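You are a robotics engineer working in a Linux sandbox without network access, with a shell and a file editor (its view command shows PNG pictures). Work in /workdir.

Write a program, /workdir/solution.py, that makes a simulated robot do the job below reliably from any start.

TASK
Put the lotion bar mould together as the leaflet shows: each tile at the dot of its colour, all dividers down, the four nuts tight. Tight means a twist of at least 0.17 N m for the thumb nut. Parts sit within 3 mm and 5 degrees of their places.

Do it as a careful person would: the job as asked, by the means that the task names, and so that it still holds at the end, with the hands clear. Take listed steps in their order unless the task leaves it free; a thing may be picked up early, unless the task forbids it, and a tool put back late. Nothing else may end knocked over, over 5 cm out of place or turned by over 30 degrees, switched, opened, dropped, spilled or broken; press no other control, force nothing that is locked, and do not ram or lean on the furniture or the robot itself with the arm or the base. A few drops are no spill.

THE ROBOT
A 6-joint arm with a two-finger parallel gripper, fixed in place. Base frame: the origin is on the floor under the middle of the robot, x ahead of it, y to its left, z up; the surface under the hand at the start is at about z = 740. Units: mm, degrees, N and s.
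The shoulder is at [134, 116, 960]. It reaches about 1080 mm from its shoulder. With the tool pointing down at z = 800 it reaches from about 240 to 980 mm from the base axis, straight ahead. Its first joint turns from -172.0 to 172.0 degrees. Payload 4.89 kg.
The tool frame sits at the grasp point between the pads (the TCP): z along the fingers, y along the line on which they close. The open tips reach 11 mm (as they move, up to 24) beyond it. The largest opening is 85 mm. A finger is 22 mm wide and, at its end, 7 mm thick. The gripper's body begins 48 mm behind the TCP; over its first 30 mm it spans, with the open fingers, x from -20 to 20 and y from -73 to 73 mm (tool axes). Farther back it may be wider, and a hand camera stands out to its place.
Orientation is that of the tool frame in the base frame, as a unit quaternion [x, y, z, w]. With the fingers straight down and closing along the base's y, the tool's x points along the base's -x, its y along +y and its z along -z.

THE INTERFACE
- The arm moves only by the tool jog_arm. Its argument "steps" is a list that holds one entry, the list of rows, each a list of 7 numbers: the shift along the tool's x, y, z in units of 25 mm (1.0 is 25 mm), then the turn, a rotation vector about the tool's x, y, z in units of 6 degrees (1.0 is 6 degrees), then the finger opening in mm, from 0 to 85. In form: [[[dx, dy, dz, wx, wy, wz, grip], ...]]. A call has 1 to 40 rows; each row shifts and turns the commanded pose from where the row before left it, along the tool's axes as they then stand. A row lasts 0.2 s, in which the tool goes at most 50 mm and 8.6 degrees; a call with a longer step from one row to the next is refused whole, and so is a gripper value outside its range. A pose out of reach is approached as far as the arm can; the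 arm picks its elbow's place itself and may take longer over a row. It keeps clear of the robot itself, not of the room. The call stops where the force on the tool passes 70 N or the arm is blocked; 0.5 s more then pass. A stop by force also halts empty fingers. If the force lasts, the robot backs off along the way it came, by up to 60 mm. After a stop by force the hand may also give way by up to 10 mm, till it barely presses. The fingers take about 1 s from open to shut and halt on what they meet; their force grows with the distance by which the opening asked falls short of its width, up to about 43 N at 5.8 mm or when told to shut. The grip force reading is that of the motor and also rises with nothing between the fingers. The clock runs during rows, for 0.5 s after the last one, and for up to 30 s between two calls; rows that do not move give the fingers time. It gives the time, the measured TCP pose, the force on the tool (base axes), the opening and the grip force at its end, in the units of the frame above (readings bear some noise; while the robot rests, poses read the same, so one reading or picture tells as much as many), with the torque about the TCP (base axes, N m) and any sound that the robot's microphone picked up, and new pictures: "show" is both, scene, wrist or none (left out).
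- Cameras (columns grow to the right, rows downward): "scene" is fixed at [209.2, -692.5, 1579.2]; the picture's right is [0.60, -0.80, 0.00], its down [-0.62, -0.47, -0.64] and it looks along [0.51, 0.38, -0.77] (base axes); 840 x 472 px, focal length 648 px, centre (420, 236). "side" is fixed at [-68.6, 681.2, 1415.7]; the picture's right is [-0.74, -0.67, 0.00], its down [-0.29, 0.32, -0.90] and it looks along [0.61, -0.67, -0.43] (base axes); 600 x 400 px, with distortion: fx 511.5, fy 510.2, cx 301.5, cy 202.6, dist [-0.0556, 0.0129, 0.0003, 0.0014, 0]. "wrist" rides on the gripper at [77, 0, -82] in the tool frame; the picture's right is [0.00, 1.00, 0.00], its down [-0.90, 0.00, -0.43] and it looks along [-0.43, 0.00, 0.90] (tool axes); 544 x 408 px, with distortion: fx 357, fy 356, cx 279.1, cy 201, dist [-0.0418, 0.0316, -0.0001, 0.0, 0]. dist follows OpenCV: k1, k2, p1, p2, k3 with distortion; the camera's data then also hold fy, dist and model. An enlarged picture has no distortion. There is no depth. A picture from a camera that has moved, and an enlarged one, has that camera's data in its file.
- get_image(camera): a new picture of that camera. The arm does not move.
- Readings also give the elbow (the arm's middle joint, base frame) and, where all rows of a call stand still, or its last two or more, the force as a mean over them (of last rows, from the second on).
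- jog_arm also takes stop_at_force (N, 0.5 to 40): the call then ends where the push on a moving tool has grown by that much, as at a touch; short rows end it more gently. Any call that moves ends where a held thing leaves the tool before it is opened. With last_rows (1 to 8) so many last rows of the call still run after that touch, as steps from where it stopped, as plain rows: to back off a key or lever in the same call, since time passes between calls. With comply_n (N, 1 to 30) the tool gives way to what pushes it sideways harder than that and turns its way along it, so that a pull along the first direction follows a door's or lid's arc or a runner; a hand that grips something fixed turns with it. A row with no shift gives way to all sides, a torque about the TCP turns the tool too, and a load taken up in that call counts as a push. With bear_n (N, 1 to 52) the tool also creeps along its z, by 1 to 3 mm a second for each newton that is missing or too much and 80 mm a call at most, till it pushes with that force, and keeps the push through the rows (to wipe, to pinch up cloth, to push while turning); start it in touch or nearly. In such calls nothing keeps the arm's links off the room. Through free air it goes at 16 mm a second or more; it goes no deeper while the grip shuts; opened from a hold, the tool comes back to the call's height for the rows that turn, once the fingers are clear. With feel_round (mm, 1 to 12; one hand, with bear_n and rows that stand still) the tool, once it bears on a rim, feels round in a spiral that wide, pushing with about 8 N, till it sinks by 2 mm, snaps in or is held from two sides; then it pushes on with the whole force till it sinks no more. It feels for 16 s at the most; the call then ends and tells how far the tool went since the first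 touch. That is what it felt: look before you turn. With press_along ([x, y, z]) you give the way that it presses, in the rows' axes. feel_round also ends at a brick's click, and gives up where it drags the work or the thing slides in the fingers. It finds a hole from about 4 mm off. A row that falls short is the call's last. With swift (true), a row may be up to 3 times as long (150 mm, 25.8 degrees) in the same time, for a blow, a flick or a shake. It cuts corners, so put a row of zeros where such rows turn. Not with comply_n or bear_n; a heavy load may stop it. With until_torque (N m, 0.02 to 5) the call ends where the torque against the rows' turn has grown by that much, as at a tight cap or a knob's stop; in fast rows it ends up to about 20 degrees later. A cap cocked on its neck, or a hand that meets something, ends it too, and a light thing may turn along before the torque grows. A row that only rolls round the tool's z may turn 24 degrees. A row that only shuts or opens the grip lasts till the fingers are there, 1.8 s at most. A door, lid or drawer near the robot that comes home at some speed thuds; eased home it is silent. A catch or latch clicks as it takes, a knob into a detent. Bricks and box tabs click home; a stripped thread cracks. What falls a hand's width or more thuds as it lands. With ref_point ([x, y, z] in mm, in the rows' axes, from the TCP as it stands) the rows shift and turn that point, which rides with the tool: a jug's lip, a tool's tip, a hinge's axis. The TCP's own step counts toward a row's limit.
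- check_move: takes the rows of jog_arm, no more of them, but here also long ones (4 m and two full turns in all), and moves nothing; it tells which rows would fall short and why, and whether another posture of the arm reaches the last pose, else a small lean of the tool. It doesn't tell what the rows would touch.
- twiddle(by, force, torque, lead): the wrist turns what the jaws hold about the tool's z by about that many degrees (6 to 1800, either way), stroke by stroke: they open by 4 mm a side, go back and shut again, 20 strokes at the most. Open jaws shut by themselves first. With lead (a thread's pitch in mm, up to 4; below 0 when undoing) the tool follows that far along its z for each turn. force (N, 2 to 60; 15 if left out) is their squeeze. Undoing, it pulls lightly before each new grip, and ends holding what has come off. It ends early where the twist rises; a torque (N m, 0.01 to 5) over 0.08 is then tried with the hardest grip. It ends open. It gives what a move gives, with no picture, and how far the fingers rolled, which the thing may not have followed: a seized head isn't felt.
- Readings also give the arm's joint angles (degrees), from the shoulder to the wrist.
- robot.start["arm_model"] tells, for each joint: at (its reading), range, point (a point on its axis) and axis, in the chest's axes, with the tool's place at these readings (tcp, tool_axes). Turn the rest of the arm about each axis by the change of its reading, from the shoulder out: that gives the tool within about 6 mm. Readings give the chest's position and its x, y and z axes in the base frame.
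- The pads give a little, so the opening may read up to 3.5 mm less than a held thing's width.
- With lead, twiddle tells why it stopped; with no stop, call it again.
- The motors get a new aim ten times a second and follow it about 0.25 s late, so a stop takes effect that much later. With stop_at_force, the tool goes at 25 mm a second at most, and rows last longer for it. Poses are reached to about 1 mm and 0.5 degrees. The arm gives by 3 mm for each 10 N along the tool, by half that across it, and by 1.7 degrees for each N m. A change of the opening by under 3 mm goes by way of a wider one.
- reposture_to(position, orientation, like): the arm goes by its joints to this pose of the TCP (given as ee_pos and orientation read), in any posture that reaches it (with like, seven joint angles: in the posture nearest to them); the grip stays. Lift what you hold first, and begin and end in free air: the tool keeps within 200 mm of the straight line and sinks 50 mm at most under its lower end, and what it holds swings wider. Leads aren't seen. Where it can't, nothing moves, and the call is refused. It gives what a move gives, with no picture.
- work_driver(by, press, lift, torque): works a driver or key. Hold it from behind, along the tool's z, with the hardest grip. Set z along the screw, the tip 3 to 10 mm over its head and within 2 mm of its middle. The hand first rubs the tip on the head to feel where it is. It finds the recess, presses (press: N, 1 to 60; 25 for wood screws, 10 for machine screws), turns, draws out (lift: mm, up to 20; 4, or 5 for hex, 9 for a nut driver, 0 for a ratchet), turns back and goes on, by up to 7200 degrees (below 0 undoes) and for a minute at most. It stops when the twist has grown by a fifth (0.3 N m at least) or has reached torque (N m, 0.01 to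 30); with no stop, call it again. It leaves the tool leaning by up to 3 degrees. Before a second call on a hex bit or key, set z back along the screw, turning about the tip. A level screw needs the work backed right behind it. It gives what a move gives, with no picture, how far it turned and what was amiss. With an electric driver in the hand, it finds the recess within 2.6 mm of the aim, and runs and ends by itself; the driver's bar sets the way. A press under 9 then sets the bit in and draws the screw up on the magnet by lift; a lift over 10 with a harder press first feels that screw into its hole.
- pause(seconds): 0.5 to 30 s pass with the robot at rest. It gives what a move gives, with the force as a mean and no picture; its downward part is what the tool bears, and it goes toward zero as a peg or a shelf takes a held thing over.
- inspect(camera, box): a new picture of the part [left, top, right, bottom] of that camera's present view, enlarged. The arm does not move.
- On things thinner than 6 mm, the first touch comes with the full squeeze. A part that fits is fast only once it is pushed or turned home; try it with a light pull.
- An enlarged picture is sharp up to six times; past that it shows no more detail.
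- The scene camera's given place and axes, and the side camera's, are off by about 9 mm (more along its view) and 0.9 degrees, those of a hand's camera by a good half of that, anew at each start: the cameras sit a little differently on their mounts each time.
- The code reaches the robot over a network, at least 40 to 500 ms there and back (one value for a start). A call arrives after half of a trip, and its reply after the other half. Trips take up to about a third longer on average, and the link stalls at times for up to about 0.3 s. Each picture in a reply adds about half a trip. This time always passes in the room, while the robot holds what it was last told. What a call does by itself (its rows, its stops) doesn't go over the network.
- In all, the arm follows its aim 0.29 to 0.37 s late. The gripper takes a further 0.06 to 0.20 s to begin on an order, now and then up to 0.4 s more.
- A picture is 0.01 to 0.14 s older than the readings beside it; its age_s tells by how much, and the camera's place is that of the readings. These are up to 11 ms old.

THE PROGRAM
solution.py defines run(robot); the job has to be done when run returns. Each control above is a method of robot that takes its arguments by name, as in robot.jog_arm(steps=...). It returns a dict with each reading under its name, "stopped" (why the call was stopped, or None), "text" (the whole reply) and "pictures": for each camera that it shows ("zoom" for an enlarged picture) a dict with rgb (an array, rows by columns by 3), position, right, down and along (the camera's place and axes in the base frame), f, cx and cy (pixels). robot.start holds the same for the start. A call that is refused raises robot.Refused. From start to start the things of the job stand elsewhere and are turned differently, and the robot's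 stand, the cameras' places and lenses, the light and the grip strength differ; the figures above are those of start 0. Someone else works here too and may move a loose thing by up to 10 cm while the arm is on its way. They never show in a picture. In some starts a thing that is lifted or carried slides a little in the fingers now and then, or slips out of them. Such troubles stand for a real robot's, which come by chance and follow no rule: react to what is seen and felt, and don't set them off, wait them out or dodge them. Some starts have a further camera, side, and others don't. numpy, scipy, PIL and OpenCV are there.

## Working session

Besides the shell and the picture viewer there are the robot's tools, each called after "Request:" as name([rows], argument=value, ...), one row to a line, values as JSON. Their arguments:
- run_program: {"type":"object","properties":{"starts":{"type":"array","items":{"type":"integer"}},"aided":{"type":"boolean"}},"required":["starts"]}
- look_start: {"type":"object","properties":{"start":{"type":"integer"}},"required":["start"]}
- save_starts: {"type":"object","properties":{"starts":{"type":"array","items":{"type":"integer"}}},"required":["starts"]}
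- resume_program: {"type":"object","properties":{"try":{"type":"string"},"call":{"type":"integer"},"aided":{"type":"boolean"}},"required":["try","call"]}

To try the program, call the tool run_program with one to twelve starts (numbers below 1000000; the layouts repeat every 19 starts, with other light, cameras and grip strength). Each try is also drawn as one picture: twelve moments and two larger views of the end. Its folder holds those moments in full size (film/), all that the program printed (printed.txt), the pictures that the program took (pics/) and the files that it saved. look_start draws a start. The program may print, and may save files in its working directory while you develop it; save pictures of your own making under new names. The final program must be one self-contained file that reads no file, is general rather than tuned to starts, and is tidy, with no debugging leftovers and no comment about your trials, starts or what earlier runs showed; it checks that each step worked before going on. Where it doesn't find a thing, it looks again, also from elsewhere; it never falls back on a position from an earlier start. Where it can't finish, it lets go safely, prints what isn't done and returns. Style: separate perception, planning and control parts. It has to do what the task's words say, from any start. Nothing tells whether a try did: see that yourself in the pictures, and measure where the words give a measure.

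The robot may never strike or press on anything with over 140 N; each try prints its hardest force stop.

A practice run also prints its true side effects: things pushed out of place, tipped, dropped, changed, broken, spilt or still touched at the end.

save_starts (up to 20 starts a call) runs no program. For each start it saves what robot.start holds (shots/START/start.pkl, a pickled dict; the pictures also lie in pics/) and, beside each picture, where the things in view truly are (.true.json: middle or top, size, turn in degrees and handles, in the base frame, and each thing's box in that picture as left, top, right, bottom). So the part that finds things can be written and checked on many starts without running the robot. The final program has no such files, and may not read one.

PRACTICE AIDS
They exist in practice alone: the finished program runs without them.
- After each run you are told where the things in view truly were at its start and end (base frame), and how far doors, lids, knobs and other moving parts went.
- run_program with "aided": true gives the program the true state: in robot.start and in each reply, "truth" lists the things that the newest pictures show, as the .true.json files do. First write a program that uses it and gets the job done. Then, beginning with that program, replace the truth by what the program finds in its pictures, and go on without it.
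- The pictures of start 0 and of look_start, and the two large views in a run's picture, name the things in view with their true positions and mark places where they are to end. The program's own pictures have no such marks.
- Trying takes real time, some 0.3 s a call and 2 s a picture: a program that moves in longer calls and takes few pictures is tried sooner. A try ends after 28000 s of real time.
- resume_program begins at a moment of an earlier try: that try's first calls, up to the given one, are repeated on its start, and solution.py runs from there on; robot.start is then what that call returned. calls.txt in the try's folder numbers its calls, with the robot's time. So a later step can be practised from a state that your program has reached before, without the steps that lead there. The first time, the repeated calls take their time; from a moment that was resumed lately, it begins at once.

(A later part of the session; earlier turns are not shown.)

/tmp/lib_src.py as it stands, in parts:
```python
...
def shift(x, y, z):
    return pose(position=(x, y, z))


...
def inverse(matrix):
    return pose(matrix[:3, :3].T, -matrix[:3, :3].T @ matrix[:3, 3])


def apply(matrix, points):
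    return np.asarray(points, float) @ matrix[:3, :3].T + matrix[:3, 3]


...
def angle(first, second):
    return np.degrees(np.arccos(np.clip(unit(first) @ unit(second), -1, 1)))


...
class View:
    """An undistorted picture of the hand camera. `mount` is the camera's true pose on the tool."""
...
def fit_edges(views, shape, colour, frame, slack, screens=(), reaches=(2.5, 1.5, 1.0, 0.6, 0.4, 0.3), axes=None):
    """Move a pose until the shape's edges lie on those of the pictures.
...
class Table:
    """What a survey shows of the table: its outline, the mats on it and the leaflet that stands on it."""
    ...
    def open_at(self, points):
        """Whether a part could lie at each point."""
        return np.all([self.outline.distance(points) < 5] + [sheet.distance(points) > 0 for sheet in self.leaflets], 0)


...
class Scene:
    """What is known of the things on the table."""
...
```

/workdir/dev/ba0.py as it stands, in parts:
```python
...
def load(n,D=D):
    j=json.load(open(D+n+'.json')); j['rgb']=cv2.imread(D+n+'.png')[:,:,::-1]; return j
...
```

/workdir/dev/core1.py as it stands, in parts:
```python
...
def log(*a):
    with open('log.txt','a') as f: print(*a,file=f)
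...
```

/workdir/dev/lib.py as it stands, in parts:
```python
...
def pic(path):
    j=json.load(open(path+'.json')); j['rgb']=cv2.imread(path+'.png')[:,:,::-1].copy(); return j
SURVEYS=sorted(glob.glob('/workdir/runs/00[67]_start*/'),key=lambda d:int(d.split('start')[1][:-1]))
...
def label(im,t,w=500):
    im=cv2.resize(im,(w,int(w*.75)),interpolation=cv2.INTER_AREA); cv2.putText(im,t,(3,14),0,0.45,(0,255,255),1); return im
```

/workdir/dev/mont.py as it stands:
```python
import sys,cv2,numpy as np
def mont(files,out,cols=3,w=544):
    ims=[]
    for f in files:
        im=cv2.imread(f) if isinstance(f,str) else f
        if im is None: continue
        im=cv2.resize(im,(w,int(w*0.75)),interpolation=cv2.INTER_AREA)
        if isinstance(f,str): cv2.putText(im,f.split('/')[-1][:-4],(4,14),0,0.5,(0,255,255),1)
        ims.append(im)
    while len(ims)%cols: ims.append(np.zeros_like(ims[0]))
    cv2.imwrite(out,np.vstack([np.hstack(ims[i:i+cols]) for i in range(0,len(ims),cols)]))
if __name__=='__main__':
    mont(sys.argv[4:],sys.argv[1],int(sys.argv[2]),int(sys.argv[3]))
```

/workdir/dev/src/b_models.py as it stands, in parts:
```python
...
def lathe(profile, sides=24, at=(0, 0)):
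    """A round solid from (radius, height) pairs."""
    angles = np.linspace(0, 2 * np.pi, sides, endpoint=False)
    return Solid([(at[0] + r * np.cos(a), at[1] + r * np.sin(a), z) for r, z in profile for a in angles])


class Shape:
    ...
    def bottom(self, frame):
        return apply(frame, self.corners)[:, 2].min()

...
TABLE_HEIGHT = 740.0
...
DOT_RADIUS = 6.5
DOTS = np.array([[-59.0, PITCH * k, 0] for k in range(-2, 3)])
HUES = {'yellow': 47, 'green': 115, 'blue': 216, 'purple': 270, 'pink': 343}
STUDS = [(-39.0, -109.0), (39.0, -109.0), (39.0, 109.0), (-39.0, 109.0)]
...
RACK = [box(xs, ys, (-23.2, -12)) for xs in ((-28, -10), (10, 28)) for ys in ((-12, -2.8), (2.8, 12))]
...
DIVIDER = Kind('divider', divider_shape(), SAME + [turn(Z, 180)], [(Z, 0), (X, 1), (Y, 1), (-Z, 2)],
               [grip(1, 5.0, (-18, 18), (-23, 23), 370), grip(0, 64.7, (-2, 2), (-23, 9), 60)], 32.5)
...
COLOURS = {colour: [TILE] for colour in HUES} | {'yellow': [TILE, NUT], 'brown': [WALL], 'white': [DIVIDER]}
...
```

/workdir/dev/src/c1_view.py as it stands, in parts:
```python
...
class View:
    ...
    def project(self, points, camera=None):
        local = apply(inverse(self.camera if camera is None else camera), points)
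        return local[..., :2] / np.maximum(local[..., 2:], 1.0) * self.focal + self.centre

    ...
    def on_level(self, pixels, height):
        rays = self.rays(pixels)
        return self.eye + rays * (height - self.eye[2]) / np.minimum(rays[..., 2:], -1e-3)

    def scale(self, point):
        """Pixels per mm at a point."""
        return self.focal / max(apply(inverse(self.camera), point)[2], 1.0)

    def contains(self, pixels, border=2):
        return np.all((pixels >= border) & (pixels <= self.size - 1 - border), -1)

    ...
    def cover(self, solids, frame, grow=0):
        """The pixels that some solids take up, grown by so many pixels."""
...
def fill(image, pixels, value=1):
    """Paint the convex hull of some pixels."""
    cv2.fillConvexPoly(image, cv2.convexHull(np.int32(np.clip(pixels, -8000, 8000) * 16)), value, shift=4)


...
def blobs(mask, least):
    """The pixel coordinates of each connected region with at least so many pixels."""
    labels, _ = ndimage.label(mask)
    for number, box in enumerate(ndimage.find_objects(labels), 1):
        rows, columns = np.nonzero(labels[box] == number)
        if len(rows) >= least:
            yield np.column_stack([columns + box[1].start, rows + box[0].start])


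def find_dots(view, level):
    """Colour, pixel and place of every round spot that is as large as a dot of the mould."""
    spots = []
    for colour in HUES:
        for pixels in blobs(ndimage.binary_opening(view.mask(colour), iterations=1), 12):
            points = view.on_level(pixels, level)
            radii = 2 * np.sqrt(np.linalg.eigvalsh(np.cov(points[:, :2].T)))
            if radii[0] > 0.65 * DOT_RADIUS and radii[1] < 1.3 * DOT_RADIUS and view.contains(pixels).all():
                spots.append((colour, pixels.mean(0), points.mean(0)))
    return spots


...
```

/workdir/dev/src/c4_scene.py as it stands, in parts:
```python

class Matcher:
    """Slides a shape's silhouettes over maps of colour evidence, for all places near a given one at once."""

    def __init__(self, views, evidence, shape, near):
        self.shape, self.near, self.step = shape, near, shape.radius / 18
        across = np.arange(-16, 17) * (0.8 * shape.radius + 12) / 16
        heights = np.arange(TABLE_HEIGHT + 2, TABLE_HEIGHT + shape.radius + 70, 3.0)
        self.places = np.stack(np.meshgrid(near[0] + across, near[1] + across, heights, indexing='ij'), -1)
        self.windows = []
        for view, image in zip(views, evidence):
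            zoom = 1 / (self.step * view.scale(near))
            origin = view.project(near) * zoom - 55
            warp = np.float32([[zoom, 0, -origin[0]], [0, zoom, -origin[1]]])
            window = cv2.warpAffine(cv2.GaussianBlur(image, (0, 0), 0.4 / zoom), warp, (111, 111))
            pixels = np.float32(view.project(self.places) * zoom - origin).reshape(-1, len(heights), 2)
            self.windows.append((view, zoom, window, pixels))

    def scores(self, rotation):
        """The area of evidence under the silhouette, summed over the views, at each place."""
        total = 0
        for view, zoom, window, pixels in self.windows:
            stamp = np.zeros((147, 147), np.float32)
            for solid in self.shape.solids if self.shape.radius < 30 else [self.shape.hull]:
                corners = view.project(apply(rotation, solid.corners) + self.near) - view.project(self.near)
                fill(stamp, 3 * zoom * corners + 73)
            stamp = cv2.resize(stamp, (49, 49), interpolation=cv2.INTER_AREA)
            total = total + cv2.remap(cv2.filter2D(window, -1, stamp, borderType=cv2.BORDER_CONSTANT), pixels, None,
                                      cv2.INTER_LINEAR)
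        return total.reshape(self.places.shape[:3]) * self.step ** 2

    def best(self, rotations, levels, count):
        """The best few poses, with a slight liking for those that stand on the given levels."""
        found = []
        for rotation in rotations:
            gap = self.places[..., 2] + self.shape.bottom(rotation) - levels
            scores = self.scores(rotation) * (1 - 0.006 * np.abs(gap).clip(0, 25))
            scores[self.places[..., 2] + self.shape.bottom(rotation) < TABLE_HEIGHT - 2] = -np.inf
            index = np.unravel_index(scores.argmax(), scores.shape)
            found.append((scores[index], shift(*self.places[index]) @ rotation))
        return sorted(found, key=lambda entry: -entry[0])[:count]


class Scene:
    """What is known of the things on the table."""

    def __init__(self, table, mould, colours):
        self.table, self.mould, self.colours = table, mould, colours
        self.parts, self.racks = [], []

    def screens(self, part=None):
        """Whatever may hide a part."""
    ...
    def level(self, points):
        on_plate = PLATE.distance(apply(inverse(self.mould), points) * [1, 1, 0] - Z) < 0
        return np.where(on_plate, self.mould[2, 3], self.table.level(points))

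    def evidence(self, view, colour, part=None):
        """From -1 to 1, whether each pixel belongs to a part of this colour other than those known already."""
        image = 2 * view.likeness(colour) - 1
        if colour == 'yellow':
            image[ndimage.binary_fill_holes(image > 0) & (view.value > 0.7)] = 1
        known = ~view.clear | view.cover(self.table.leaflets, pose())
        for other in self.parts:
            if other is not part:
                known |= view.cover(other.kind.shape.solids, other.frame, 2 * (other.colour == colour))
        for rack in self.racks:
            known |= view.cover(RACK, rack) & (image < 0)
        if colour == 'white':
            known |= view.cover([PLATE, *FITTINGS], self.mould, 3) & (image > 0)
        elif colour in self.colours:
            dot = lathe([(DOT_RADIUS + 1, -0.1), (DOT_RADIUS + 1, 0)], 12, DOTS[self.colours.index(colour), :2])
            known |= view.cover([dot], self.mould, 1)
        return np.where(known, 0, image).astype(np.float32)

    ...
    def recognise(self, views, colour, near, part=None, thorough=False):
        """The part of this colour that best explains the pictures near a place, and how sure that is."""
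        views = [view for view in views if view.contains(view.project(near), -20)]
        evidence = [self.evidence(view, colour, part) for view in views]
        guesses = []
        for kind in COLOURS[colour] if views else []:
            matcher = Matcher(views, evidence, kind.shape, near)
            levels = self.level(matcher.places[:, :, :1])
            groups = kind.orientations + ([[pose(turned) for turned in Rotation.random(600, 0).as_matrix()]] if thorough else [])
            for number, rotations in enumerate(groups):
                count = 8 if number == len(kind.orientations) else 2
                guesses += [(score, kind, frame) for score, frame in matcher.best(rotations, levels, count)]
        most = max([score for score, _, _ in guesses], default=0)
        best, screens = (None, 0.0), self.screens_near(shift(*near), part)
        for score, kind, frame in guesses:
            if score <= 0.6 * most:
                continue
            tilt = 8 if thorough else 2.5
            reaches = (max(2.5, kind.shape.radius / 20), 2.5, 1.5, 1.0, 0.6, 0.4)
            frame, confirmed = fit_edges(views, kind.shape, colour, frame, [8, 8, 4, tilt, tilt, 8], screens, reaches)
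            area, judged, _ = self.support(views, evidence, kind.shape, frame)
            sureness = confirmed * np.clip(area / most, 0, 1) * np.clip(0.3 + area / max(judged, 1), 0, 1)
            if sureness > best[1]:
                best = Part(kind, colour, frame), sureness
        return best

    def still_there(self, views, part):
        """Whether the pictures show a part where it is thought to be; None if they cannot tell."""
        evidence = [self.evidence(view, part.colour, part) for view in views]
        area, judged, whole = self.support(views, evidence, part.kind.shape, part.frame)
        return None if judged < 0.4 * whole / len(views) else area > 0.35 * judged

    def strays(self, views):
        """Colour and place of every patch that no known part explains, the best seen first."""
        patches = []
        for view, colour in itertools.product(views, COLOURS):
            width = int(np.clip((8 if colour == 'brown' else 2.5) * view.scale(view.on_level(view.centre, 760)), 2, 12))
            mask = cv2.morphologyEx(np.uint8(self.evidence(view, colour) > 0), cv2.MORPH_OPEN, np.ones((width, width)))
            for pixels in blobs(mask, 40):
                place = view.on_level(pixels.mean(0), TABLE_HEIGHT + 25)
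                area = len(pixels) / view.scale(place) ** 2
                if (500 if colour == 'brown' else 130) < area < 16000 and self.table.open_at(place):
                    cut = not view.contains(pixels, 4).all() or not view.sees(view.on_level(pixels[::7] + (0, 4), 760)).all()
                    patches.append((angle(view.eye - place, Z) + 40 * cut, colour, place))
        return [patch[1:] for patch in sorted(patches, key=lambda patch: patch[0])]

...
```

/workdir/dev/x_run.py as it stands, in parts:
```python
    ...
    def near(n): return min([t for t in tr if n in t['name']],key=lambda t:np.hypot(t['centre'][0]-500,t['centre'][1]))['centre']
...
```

```bash
cd /workdir/dev && python - <<'E'
s=open('src/c4_scene.py').read()
i=s.index("class Matcher"); j=s.index("class Scene")
s=s[:i]+'''class Matcher:
    """Slides a shape's silhouettes over maps of colour evidence, for all places near a given one at once."""
    SIZE = 96

    def __init__(self, views, evidence, shape, near):
        self.shape, self.near, self.step = shape, near, shape.radius / 16
        across = np.linspace(-1, 1, 27) * (0.7 * shape.radius + 12)
        self.heights = np.arange(TABLE_HEIGHT + 2, TABLE_HEIGHT + shape.radius + 66, 3.0)
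        self.places = np.stack(np.meshgrid(near[0] + across, near[1] + across, self.heights, indexing='ij'), -1)
        self.windows = []
        for view, image in zip(views, evidence):
            zoom = 1 / (self.step * view.scale(near))
            origin = view.project(near) * zoom - self.SIZE // 2
            warp = np.float32([[zoom, 0, -origin[0]], [0, zoom, -origin[1]]])
            window = cv2.warpAffine(cv2.GaussianBlur(image, (0, 0), 0.4 / zoom), warp, (self.SIZE,) * 2)
            pixels = np.float32(view.project(self.places) * zoom - origin - 21).reshape(len(across), -1, 2)
            self.windows.append((view, zoom, cv2.dft(window), pixels))

    def scores(self, rotation):
        """The area of evidence under the silhouette, summed over the views, at each place."""
        total = 0
        for view, zoom, spectrum, pixels in self.windows:
            stamp, middle = np.zeros((129, 129), np.float32), view.project(self.near)
            for solid in self.shape.solids if len(self.shape.solids) < 3 else [self.shape.hull]:
                fill(stamp, 3 * zoom * (view.project(apply(rotation, solid.corners) + self.near) - middle) + 64)
            stamp = np.pad(cv2.resize(stamp, (43, 43), interpolation=cv2.INTER_AREA), (0, self.SIZE - 43))
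            product = cv2.mulSpectrums(spectrum, cv2.dft(stamp), 0, conjB=True)
            sums = cv2.idft(product, flags=cv2.DFT_SCALE | cv2.DFT_REAL_OUTPUT)[:self.SIZE - 42, :self.SIZE - 42]
            total = total + cv2.remap(sums, pixels, None, cv2.INTER_LINEAR)
        return total.reshape(self.places.shape[:3]) * self.step ** 2

    def best(self, rotations, levels, count):
        """The best few poses, with some liking for those that stand on the given levels."""
        found = []
        for rotation in rotations:
            bottoms = np.float32(self.heights + self.shape.bottom(rotation))
            liking = (1 - 0.012 * np.abs(bottoms - levels).clip(0, 15)) * (bottoms > TABLE_HEIGHT - 2)
            scores = self.scores(rotation) * liking
            index = np.unravel_index(scores.argmax(), scores.shape)
            found.append((scores[index], shift(*self.places[index]) @ rotation))
        return sorted(found, key=lambda entry: -entry[0])[:count]


'''+s[j:]
s=s.replace("levels = self.level(matcher.places[:, :, :1])","levels = np.float32(self.level(matcher.places[:, :, :1]))")
s=s.replace("""            image[ndimage.binary_fill_holes(image > 0) & (view.value > 0.7)] = 1
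""","""            reach = int(24 * view.scale(view.on_level(view.centre, TABLE_HEIGHT))) | 1
            ringed = cv2.morphologyEx(np.uint8(image > 0), cv2.MORPH_CLOSE, np.ones((reach, reach)))
            image[(ringed > 0) & (view.value > 0.8) & (np.abs(view.hue - 60) < 20)] = 1
""")
s=s.replace("""            dot = lathe([(DOT_RADIUS + 1, -0.1), (DOT_RADIUS + 1, 0)], 12, DOTS[self.colours.index(colour), :2])
            known |= view.cover([dot], self.mould, 1)
""","""            known |= view.cover([DOT], self.mould @ shift(*DOTS[self.colours.index(colour)]), 2)
""")
i=s.index("    def strays")
s=s[:i]+'''    def strays(self, views, colour):
        """The place of every patch of a colour that no known part explains, the best seen first."""
        patches = []
        for view in views:
            width = int(np.clip((8 if colour == 'brown' else 2.5) * view.scale(view.on_level(view.centre, TABLE_HEIGHT)), 2, 12))
            mask = cv2.morphologyEx(np.uint8(self.evidence(view, colour) > 0), cv2.MORPH_OPEN, np.ones((width, width)))
            for pixels in blobs(mask, 40):
                place = view.on_level(pixels.mean(0), TABLE_HEIGHT + 25)
                area = len(pixels) / view.scale(place) ** 2
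                if (500 if colour == 'brown' else 130) < area < 16000 and self.table.open_at(place):
                    cut = not view.contains(pixels, 4).all()
                    patches.append((angle(view.eye - place, Z) + 40 * cut, place))
        return [place for _, place in sorted(patches, key=lambda patch: patch[0])]

    def update(self, views):
        """Forget the loose parts that have gone from their places, and take up those that show anew."""
        self.parts = [part for part in self.parts if part.seated or self.still_there(views, part) is not False]
        for colour in COLOURS:
            barren = []
            for _ in range(12):
                places = [place for place in self.strays(views, colour)
                          if all(np.linalg.norm(place - other) > 20 for other in barren)]
                if not places:
                    break
                part, sureness = self.recognise(views, colour, places[0])
                log('found', colour, places[0].round(), part and (part.kind.name, part.place.round()), round(sureness, 2)) #dbg
                if sureness > 0.25 and self.table.open_at(part.place):
                    self.parts.append(part)
                else:
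                    barren.append(places[0])
'''
s=s.replace("""            frame, confirmed = fit_edges(views, kind.shape, colour, frame, [8, 8, 4, tilt, tilt, 8], screens, reaches)
""","""            racked = [(RACK, frame, 0.5)] if kind is DIVIDER and frame[2, 2] > 0.95 else []
            frame, confirmed = fit_edges(views, kind.shape, colour, frame, [8, 8, 4, tilt, tilt, 8], screens + racked, reaches)
""")
open('src/c4_scene.py','w').write(s)
s=open('src/b_models.py').read()
s=s.replace("HUES = {","DOT = lathe([(DOT_RADIUS + 1, -0.1), (DOT_RADIUS + 1, 0)], 12)\nHUES = {")
open('src/b_models.py','w').write(s)
s=open('src/c1_view.py').read()
i=s.index("    labels, _ = ndimage.label(mask)"); j=s.index("def find_dots")
s=s[:i]+'''    _, labels, boxes, _ = cv2.connectedComponentsWithStats(np.uint8(mask), connectivity=4)
    for number, (left, top, width, height, size) in enumerate(boxes):
        if number and size >= least:
            yield np.argwhere(labels[top:top + height, left:left + width] == number)[:, ::-1] + (left, top)


'''+s[j:]
s=s.replace("""        local = apply(inverse(self.camera if camera is None else camera), points)
""","""        camera = self.camera if camera is None else camera
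        local = (points - camera[:3, 3]) @ camera[:3, :3]
""")
open('src/c1_view.py','w').write(s)
E
export OMP_NUM_THREADS=1 OPENBLAS_NUM_THREADS=1; python t_det.py | cut -c1-330
```

```text
0 [5, 2, 7, 4] worst 8.4 acc min 0.27 rej 5 0.23 25s [('divider', 1), ('divider', 1)] [('divider plate', [798.0, -623.0, 772.0], 0, array([ 791., -622.,  777.]), 4, 1)]
1 [5, 2, 6, 4] worst 2.1 acc min 0.39 rej 0 0 17s [] []
2 [5, 2, 6, 4] worst 5.6 acc min 0.32 rej 0 0 15s [] [('divider plate', [698.0, -535.0, 772.0], 0, array([ 699., -536.,  769.]), 0, 0), ('divider plate', [698.0, -573.0, 772.0], 0, array([ 700., -575.,  767.]), 1, 0)]
3 [5, 2, 6, 4] worst 4.8 acc min 0.29 rej 5 0.25 21s [('divider', 2)] [('divider plate', [792.0, -517.0, 772.0], 0, array([ 792., -517.,  776.]), 1, 0), ('divider plate', [792.0, -555.0, 772.0], 0, array([ 791., -554.,  777.]), 1, 0), ('divider plate', [791.0, -593.0, 772.0], 0, array([ 793., -593.,  776.]), 1, 2)]
4 [5, 2, 6, 3] worst 174.3 acc min 0.34 rej 4 0.03 14s [] [('pink stamp tile', [649.0, -717.0, 751.0], 15, array([ 651., -720.,  745.]), 1, 2), ('divider plate', [698.0, -603.0, 772.0], 0, array([ 696., -603.,  776.]), 1, 0), ('divider plate', [697.0, -641.0, 772.0], 0, array([ 695., -640.,  777.]), 0, 0), ('divider plate', [696
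5 [5, 2, 6, 4] worst 1.5 acc min 0.5 rej 1 0.02 13s [('wall', 2)] []
6 [5, 2, 6, 4] worst 9.2 acc min 0.27 rej 2 0.05 14s [] [('divider plate', [796.0, -449.0, 772.0], 0, array([ 794., -450.,  779.]), 1, 0), ('divider plate', [795.0, -487.0, 772.0], 0, array([ 792., -488.,  781.]), 1, 0), ('divider plate', [794.0, -525.0, 772.0], 0, array([ 792., -525.,  781.]), 1, 0), ('divider plate', [793.0, -
7 [5, 2, 6, 4] worst 5.8 acc min 0.43 rej 3 0.18 12s [] [('grooved wall', [623.0, 73.0, 765.0], 0, array([629.,  73., 765.]), 0, 0)]
8 [5, 2, 6, 3] worst 177.5 acc min 0.43 rej 4 0.03 14s [] [('grooved wall', [620.0, 98.0, 765.0], 0, array([626.,  98., 765.]), 0, 0), ('grooved wall', [757.0, 170.0, 765.0], 4, array([741., 172., 767.]), 4, 0), ('thumb nut', [417.0, 177.0, 753.0], 0, array([583., 240., 762.]), 0, 0)]
9 [5, 2, 6, 4] worst 5.6 acc min 0.3 rej 4 0.25 15s [('divider', 2)] [('divider plate', [682.0, -534.0, 772.0], 0, array([ 685., -534.,  767.]), 1, 0), ('divider plate', [679.0, -572.0, 772.0], 0, array([ 682., -573.,  767.]), 0, 0)]
10 [5, 2, 6, 4] worst 2.3 acc min 0.47 rej 4 0.15 15s [] []
11 [5, 2, 6, 4] worst 2.0 acc min 0.44 rej 6 0.15 17s [] []
12 [5, 2, 6, 4] worst 1.7 acc min 0.32 rej 0 0 16s [] []
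13 [5, 2, 6, 4] worst 1.5 acc min 0.35 rej 2 0.04 16s [] []
14 [5, 2, 6, 4] worst 3.0 acc min 0.45 rej 1 0.13 14s [('nut', 2)] [('divider plate', [792.0, -574.0, 772.0], 0, array([ 791., -574.,  775.]), 0, 0)]
15 [5, 2, 6, 4] worst 7.6 acc min 0.5 rej 1 0.24 15s [] [('grooved wall', [852.0, 54.0, 763.0], 3, array([860.,  53., 762.]), 3, 0), ('divider plate', [751.0, -542.0, 772.0], 0, array([ 749., -542.,  775.]), 0, 0)]
16 [5, 2, 4, 4] worst 76.4 acc min 0.3 rej 2 0.0 13s [] [('grooved wall', [720.0, 59.0, 765.0], 0, array([726.,  59., 765.]), 0, 0), ('grooved wall', [890.0, 139.0, 763.0], 3, array([904., 135., 762.]), 3, 0), ('divider plate', [793.0, -334.0, 772.0], 0, array([ 797., -410.,  776.]), 1, 0), ('divider plate', [796.0, -372.0, 772.
17 [5, 2, 6, 4] worst 4.3 acc min 0.51 rej 3 0.04 15s [] [('pink stamp tile', [644.0, -561.0, 754.0], 0, array([ 643., -560.,  757.]), 0, 2), ('divider plate', [735.0, -502.0, 772.0], 0, array([ 733., -502.,  776.]), 1, 0), ('divider plate', [730.0, -578.0, 772.0], 0, array([ 729., -577.,  776.]), 0, 0)]
18 [5, 2, 6, 4] worst 13.9 acc min 0.39 rej 1 0.03 18s [] [('pink stamp tile', [609.0, -611.0, 752.0], 12, array([ 612., -613.,  746.]), 2, 0), ('grooved wall', [620.0, 0.0, 765.0], 0, array([634.,   1., 766.]), 0, 0)]
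```

```bash
cd /workdir/dev && export OMP_NUM_THREADS=1 OPENBLAS_NUM_THREADS=1; python t_det.py 16 | grep -E "white"; cat > t_ev.py <<'E'
from lib import *
cal=pickle.load(open('cal.pkl','rb')); ims=[]
for k,i,col,P in [(16,0,'white',(800,-420,770)),(16,1,'white',(800,-420,770)),(16,3,'white',(800,-350,770)),(4,4,'yellow',(440,0,760)),(8,4,'yellow',(417,177,760)),(6,1,'white',(794,-540,770)),(6,0,'white',(794,-540,770)),(18,1,'pink',(609,-611,750))]:
    D=SURVEYS[k]; mount,m,w,cols=cal[D]
    vs=[View(pic(D+f'v{j}'),mount,w) for j in range(6)]; s=Scene(Table(vs,m),m,cols); v=vs[i]
    if k==4: P=[t for t in json.load(open(D+'truth.json')) if 'nut' in t['name']]; P=min([t['centre'] for t in P])
    c=tuple(map(float,v.project(np.array(P,float)))); sz=(200,150) if col=='white' else (60,45)
    e=s.evidence(v,col)
    ims+=[label(cv2.getRectSubPix((np.clip(v.rgb[:,:,::-1],0,1)*255).astype(np.uint8),sz,c),f'{k}:{i}',400),label(cv2.cvtColor(cv2.getRectSubPix((e*127+127).astype(np.uint8),sz,c),cv2.COLOR_GRAY2BGR),'',400)]
    if col=='yellow': y,x=int(c[1]),int(c[0]); print(v.hue[y,x-10:x+10].round(),v.saturation[y,x-10:x+10],v.value[y,x-10:x+10])
mont(ims,'/tmp/m1.png',4,400)
E
python t_ev.py
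```

```text
    found white [ 799. -446.  765.] ('divider', array([ 799., -447.,  773.])) 0.46
    found white [ 805. -368.  765.] ('divider', array([ 797., -410.,  776.])) 0.3
    found white [ 805. -368.  765.] None 0.0
    found white [ 796. -336.  765.] None 0.0
    found white [ 804. -485.  765.] ('divider', array([ 803., -523.,  774.])) 0.46
    found white [ 804. -485.  765.] ('divider', array([ 801., -485.,  774.])) 0.34
[40. 46. 54. 60. 63. 64. 65. 66. 67. 67. 67. 66. 65. 65. 65. 65. 62. 56. 48. 41.] [0.24 0.17 0.13 0.11 0.12 0.12 0.12 0.13 0.13 0.13 0.13 0.13 0.13 0.13 0.13 0.13 0.12 0.13 0.18 0.28] [0.7  0.84 0.91 0.92 0.93 0.93 0.93 0.93 0.93 0.93 0.93 0.93 0.93 0.93 0.93 0.93 0.93 0.91 0.83 0.65]
[48. 59. 62. 62. 63. 63. 63. 63. 63. 64. 63. 64. 64. 64. 64. 63. 63. 61. 54. 44.] [0.34 0.27 0.27 0.26 0.24 0.23 0.22 0.23 0.22 0.22 0.22 0.22 0.22 0.22 0.22 0.22 0.22 0.23 0.29 0.49] [0.82 0.96 0.99 0.99 1.   1.   1.   1.   1.   1.   1.   1.   1.   1.   1.   1.   1.   0.99 0.9  0.61]
```

View /tmp/m1.png

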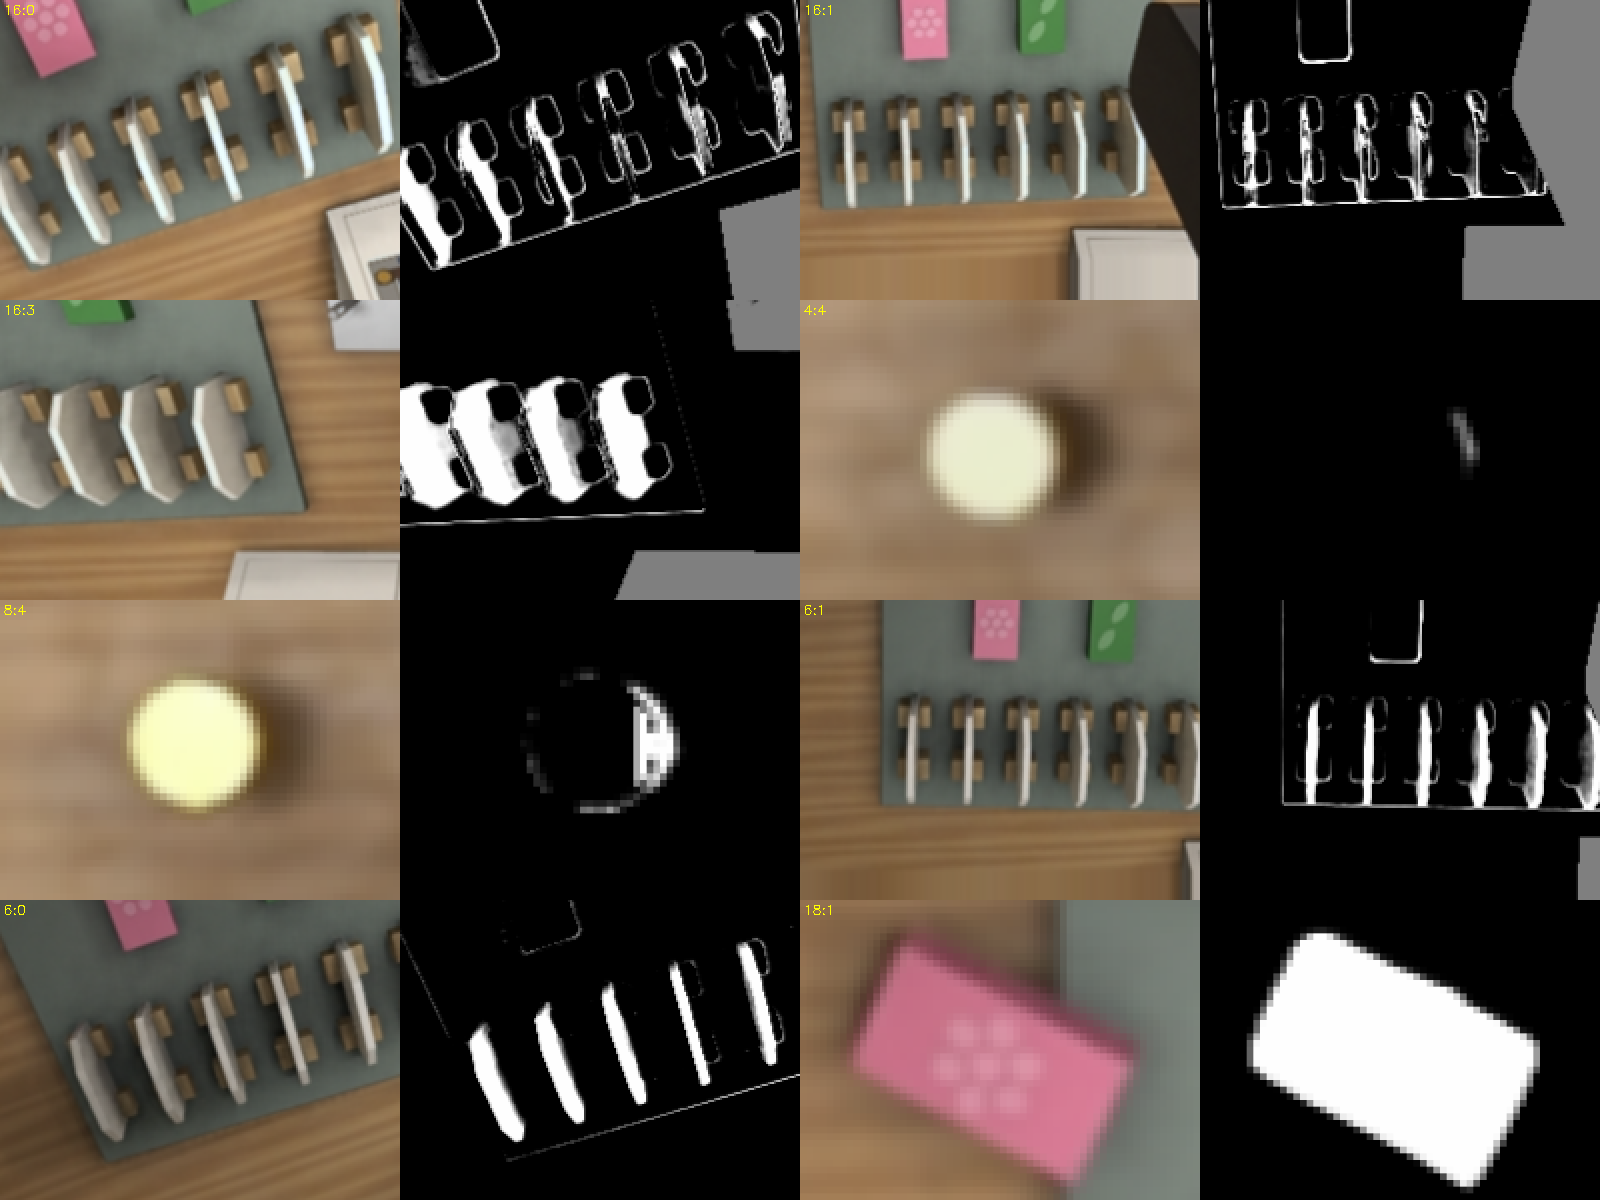

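```bash
cd /workdir; ls; ls dev dev/src runs; wc -l dev/src/*; cat dev/src/a_geometry.py dev/src/b_models.py
```

```text
dev
pics
runs
shots
solution.py
start0
dev:
ba0.py
cal.pkl
core0.py
core1.py
ex_common.py
lib.py
meas0.py
mont.py
src
t_cal.py
t_col.py
t_det.py
t_dims.py
t_ev.py
t_fit.py
t_grip.py
t_like.py
t_rect.py
t_table.py
x_head.py
x_run.py

dev/src:
a_geometry.py
b_models.py
c1_view.py
c2_fit.py
c3_table.py
c4_scene.py

runs:
002_start0
003_start14
004_start14
005_start0
006_start19
006_start20
006_start21
006_start22
006_start23
006_start24
006_start25
006_start26
006_start27
006_start28
007_start29
007_start30
007_start31
007_start32
007_start33
007_start34
007_start35
007_start36
007_start37
008_start0
009_start0
010_start0
011_start0
012_start0
013_start24
  100 dev/src/a_geometry.py
  203 dev/src/b_models.py
  209 dev/src/c1_view.py
   82 dev/src/c2_fit.py
   64 dev/src/c3_table.py
  157 dev/src/c4_scene.py
  815 total
"""Assemble the lotion bar mould in the leaflet's order: tiles, walls, dividers, nuts.

Units are mm, degrees and N. A pose is a 4 x 4 matrix, in the robot's base frame unless named otherwise.
"""
import functools
import itertools
from dataclasses import dataclass, field

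import cv2
import numpy as np
from scipy import ndimage
from scipy.optimize import least_squares, linear_sum_assignment
from scipy.spatial import ConvexHull
from scipy.spatial.transform import Rotation

# ======================================================================================================
# Geometry
# ======================================================================================================

X, Y, Z = np.eye(3)


class Trouble(Exception):
    """A step did not work out."""


def pose(rotation=None, position=(0, 0, 0)):
    matrix = np.eye(4)
    if rotation is not None:
        matrix[:3, :3] = rotation
    matrix[:3, 3] = position
    return matrix


def shift(x, y, z):
    return pose(position=(x, y, z))


def turn(axis, degrees):
    return pose(cv2.Rodrigues(np.radians(degrees) * np.asarray(axis, float))[0])


def twist(vector):
    """The pose of a shift (mm) followed by a rotation vector (degrees)."""
    return pose(cv2.Rodrigues(np.radians(vector[3:6]))[0], vector[:3])


def inverse(matrix):
    return pose(matrix[:3, :3].T, -matrix[:3, :3].T @ matrix[:3, 3])


def apply(matrix, points):
    return np.asarray(points, float) @ matrix[:3, :3].T + matrix[:3, 3]


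def unit(vector):
    vector = np.asarray(vector, float)
    return vector / np.maximum(np.linalg.norm(vector, axis=-1, keepdims=True), 1e-12)


def rotation_vector(matrix):
    return Rotation.from_matrix(matrix[:3, :3]).as_rotvec(degrees=True)


def difference(first, second):
    """Distance and angle between two poses."""
    step = inverse(first) @ second
    return np.linalg.norm(step[:3, 3]), np.linalg.norm(rotation_vector(step))


def between(first, second, share):
    rotation = first[:3, :3] @ turn(rotation_vector(inverse(first) @ second), share)[:3, :3]
    return pose(rotation, first[:3, 3] + share * (second[:3, 3] - first[:3, 3]))


def angle(first, second):
    return np.degrees(np.arccos(np.clip(unit(first) @ unit(second), -1, 1)))


def wrap(degrees):
    return (degrees + 180) % 360 - 180


def heading(vector):
    return np.degrees(np.arctan2(vector[1], vector[0]))


def swing(source, goal):
    """The least rotation that takes one direction to another."""
    axis = np.cross(source, goal)
    if np.linalg.norm(axis) < 1e-6:
        axis = np.cross(source, np.eye(3)[np.argmin(np.abs(source))])
    return turn(unit(axis), angle(source, goal))


def downward(yaw, pitch=0.0):
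    """Tool orientation: fingers down, camera toward the robot at yaw 0; positive pitch draws the tips back."""
    return turn(Z, yaw) @ turn(Y, 180 + pitch)


# ======================================================================================================
# Models: the hand, the mould and its parts
# ======================================================================================================

class Solid:
    """A convex piece of a body."""

    def __init__(self, corners):
        self.corners = np.asarray(corners, float)
        hull = ConvexHull(self.corners)
        self.planes = np.unique(hull.equations.round(5), axis=0)
        self.edges = []
        for face, (vertices, neighbours) in enumerate(zip(hull.simplices, hull.neighbors)):
            for opposite, other in enumerate(neighbours):
                normals = hull.equations[[face, other], :3]
                if face < other and normals[0] @ normals[1] < 0.9995:
                    self.edges.append((*self.corners[np.delete(vertices, opposite)], normals))

    def distance(self, points):
        """Signed distance of points from the surface, somewhat short off edges and corners."""
        return (points @ self.planes[:, :3].T + self.planes[:, 3]).max(-1)

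    def hides(self, points, eye, margin):
        """Whether the solid, grown by the margin, lies between each point and the eye."""
        near = points @ self.planes[:, :3].T + self.planes[:, 3] - margin
        far = self.planes[:, :3] @ eye + self.planes[:, 3] - margin
        crossing = near / np.where(near == far, 1e-9, near - far)
        enter = np.where(near > 0, np.where(far > 0, 2, crossing), 0).max(1)
        leave = np.where((near <= 0) & (far > 0), crossing, 1).min(1)
        return enter < leave


def box(xs, ys, zs):
    return Solid(list(itertools.product(xs, ys, zs)))


def lathe(profile, sides=24, at=(0, 0)):
    """A round solid from (radius, height) pairs."""
    angles = np.linspace(0, 2 * np.pi, sides, endpoint=False)
    return Solid([(at[0] + r * np.cos(a), at[1] + r * np.sin(a), z) for r, z in profile for a in angles])


class Shape:
    """A body made of convex solids, with points along its edges."""

    def __init__(self, solids, spacing=2.5):
        self.solids = solids
        self.corners = np.vstack([solid.corners for solid in solids])
        self.radius = np.linalg.norm(self.corners, axis=1).max()
        self.hull = Solid(self.corners)
        points, tangents, normals = [], [], []
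        for solid in solids:
            for start, end, pair in solid.edges:
                length = np.linalg.norm(end - start)
                if length < 1.4:
                    continue
                count = max(int(round(length / (spacing if length > 8 else 1.6))), 1)
                shares = (np.arange(count) + 1) / (count + 1)
                along = start + shares[:, None] * (end - start)
                for other in solids:
                    along = along if other is solid else along[other.distance(along) > 0.01]
                points += list(along)
                tangents += [(end - start) / length] * len(along)
                normals += [pair] * len(along)
        self.points, self.tangents, self.normals = np.array(points), np.array(tangents), np.array(normals)
        self.sharp = np.einsum('ni,ni->n', self.normals[:, 0], self.normals[:, 1]) < 0.8

    def bottom(self, frame):
        return apply(frame, self.corners)[:, 2].min()

    def top(self, frame):
        return apply(frame, self.corners)[:, 2].max()


def rest_on(shape, rotation, x, y, level):
    """The pose in which a shape, turned as given, stands on a level."""
    return shift(x, y, level - shape.bottom(rotation)) @ rotation


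@dataclass(eq=False)
class Grip:
    """Two faces to hold a part by: the axis across them, their distance, and points that they cover."""
    axis: np.ndarray
    width: float
    faces: np.ndarray
    ample: int


def grip(axis, width, first, second, ample):
    """A grip along the x, y or z axis (0, 1, 2), on faces that span two ranges of the other axes."""
    grid = np.array(list(itertools.product(*(np.arange(low, high + 0.1, 1.0) for low, high in (first, second)))))
    return Grip(np.eye(3)[axis], width, np.insert(grid, axis, 0, axis=1), ample)


@dataclass(eq=False)
class Kind:
    """A sort of part. It is upright with its z axis up, and it is fitted by its first grip, along y."""
    name: str
    shape: Shape
    symmetries: list
    rests: list         # the directions that can point up, each with the quarter turns from there to upright
    grips: list
    entry: float        # how far above its seat it first meets the mould

    def rest_of(self, frame):
        """The nearest way of resting: its tilt from there, its quarter turns from upright, its up direction."""
        return min(((angle(frame[:3, :3] @ symmetry[:3, :3] @ up, Z), turns, symmetry[:3, :3] @ up)
                    for up, turns in self.rests for symmetry in self.symmetries), key=lambda rest: rest[0])

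    def nearest(self, frame, reference):
        """Of the poses that look like this one, the one turned least from the reference."""
        return max((frame @ symmetry for symmetry in self.symmetries),
                   key=lambda twin: np.sum(twin[:3, :3] * reference[:3, :3]))

    def orientations(self):
        """For each way of resting, the distinct ways of being turned about the vertical."""
        groups = []
        for up, _ in self.rests:
            fold = sum(np.allclose(symmetry[:3, :3] @ up, up) for symmetry in self.symmetries)
            groups.append([turn(Z, yaw) @ swing(up, Z) for yaw in np.arange(0, 360 / fold, 10 if fold < 3 else 360)])
        return groups


TABLE_HEIGHT = 740.0
MAT_THICKNESS = 9.0
CAMERA = pose(Rotation.from_matrix(np.array([[0, 1, 0], [-0.9032, 0, -0.4293], [-0.4293, 0, 0.9032]]).T).as_matrix(),
              (77, 0, -82))

# The mould's frame lies in the middle of the plate's top, with x across the plate, away from the dots.
PLATE = box((-68, 68), (-125, 125), (-8, 0))
PITCH = 37.0
DOT_RADIUS = 6.5
DOTS = np.array([[-59.0, PITCH * k, 0] for k in range(-2, 3)])
DOT = lathe([(DOT_RADIUS + 1, -0.1), (DOT_RADIUS + 1, 0)], 12)
HUES = {'yellow': 47, 'green': 115, 'blue': 216, 'purple': 270, 'pink': 343}
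STUDS = [(-39.0, -109.0), (39.0, -109.0), (39.0, 109.0), (-39.0, 109.0)]
FITTINGS = ([lathe([(3, 0), (3, 44)], 8, stud) for stud in STUDS]
            + [box((-14.5, 14.5), (y - 4, y + 4), (0, 4.5)) for y in DOTS[:, 1]])
GROOVES = PITCH * (np.arange(6) - 2.5)
WALL_OFFSET = 38.0
RACK = [box(xs, ys, (-23.2, -12)) for xs in ((-28, -10), (10, 28)) for ys in ((-12, -2.8), (2.8, 12))]


def wall_shape():
    teeth = np.concatenate([[-120], np.add.outer(GROOVES, [-3.1, 3.1]).ravel(), [120]]).reshape(-1, 2)
    height = (-16.25, 16.25)
    return Shape([box((-120, 120), (-10, 5.1), height)] + [box(xs, (5.1, 10), height) for xs in teeth], spacing=5)


def divider_shape():
    outline = [(32.35, -23.2), (32.35, 9.2), (18, 23.2)]
    return Shape([Solid([(side * x, y, z) for x, z in outline for side in (-1, 1) for y in (-2.4, 2.4)])])


def nut_shape():
    return Shape([lathe([(7.5, -12.7), (7.5, 0.9)]), lathe([(12.5, 0.9), (12.5, 11.6), (11.6, 12.7)])])


SAME = [pose()]
TILE = Kind('tile', Shape([box((-15.3, 15.3), (-27, 27), (-5.2, 5.2))]), SAME + [turn(Z, 180)],
            [(Z, 0), (X, 1), (Y, 1), (-Z, 2)],
            [grip(1, 54.0, (-15, 15), (-5, 5), 170), grip(0, 30.6, (-15, 15), (-5, 5), 170)], 5.0)
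WALL = Kind('wall', wall_shape(), SAME + [turn(Y, 180)], [(Z, 0), (X, 1), (Y, 2), (-Y, 2)],
            [grip(1, 20.0, (-90, 90), (-16, 16), 350), grip(2, 32.5, (-90, 90), (-10, 10), 300)], 44.0)
DIVIDER = Kind('divider', divider_shape(), SAME + [turn(Z, 180)], [(Z, 0), (X, 1), (Y, 1), (-Z, 2)],
               [grip(1, 5.0, (-18, 18), (-23, 23), 370), grip(0, 64.7, (-2, 2), (-23, 9), 60)], 32.5)
NUT = Kind('nut', nut_shape(), [turn(Z, yaw) for yaw in range(0, 360, 15)], [(Z, 0), (X, 1), (-Z, 2)],
           [grip(1, 25.0, (-4, 4), (1, 11), 80)], 11.5)
COLOURS = {colour: [TILE] for colour in HUES} | {'yellow': [TILE, NUT], 'brown': [WALL], 'white': [DIVIDER]}


@dataclass(eq=False)
class Part:
    kind: Kind
    colour: str
    frame: np.ndarray
    seated: bool = False

    @property
    def place(self):
        return self.frame[:3, 3]


def tip_reach(opening):
    """How far the finger tips stand out beyond the TCP."""
    link = 57.15
    return 24 - link + np.sqrt(link ** 2 - (opening / 2 - 6.2) ** 2)


@functools.lru_cache(maxsize=None)
def finger_solids(opening):
    """Pad, finger back and links of both fingers, in the tool frame."""
    tip, half, solids = tip_reach(opening), opening / 2, []
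    for side in (-1, 1):
        links = [(half + 1, tip - 38), (half + 14, tip - 33), (half + 31, tip - 42), (half + 33, tip - 52),
                 (max(half + 28, 62), -72), (44, -95), (6, -76)]
        solids += [box((-11, 11), (side * half, side * (half + 7)), (tip - 38, tip)),
                   box((-11, 11), (side * (half + 7), side * (half + 13.5)), (tip - 38, tip - 6)),
                   Solid([(x, side * y, z) for x in (-19, 19) for y, z in links])]
    return solids
```

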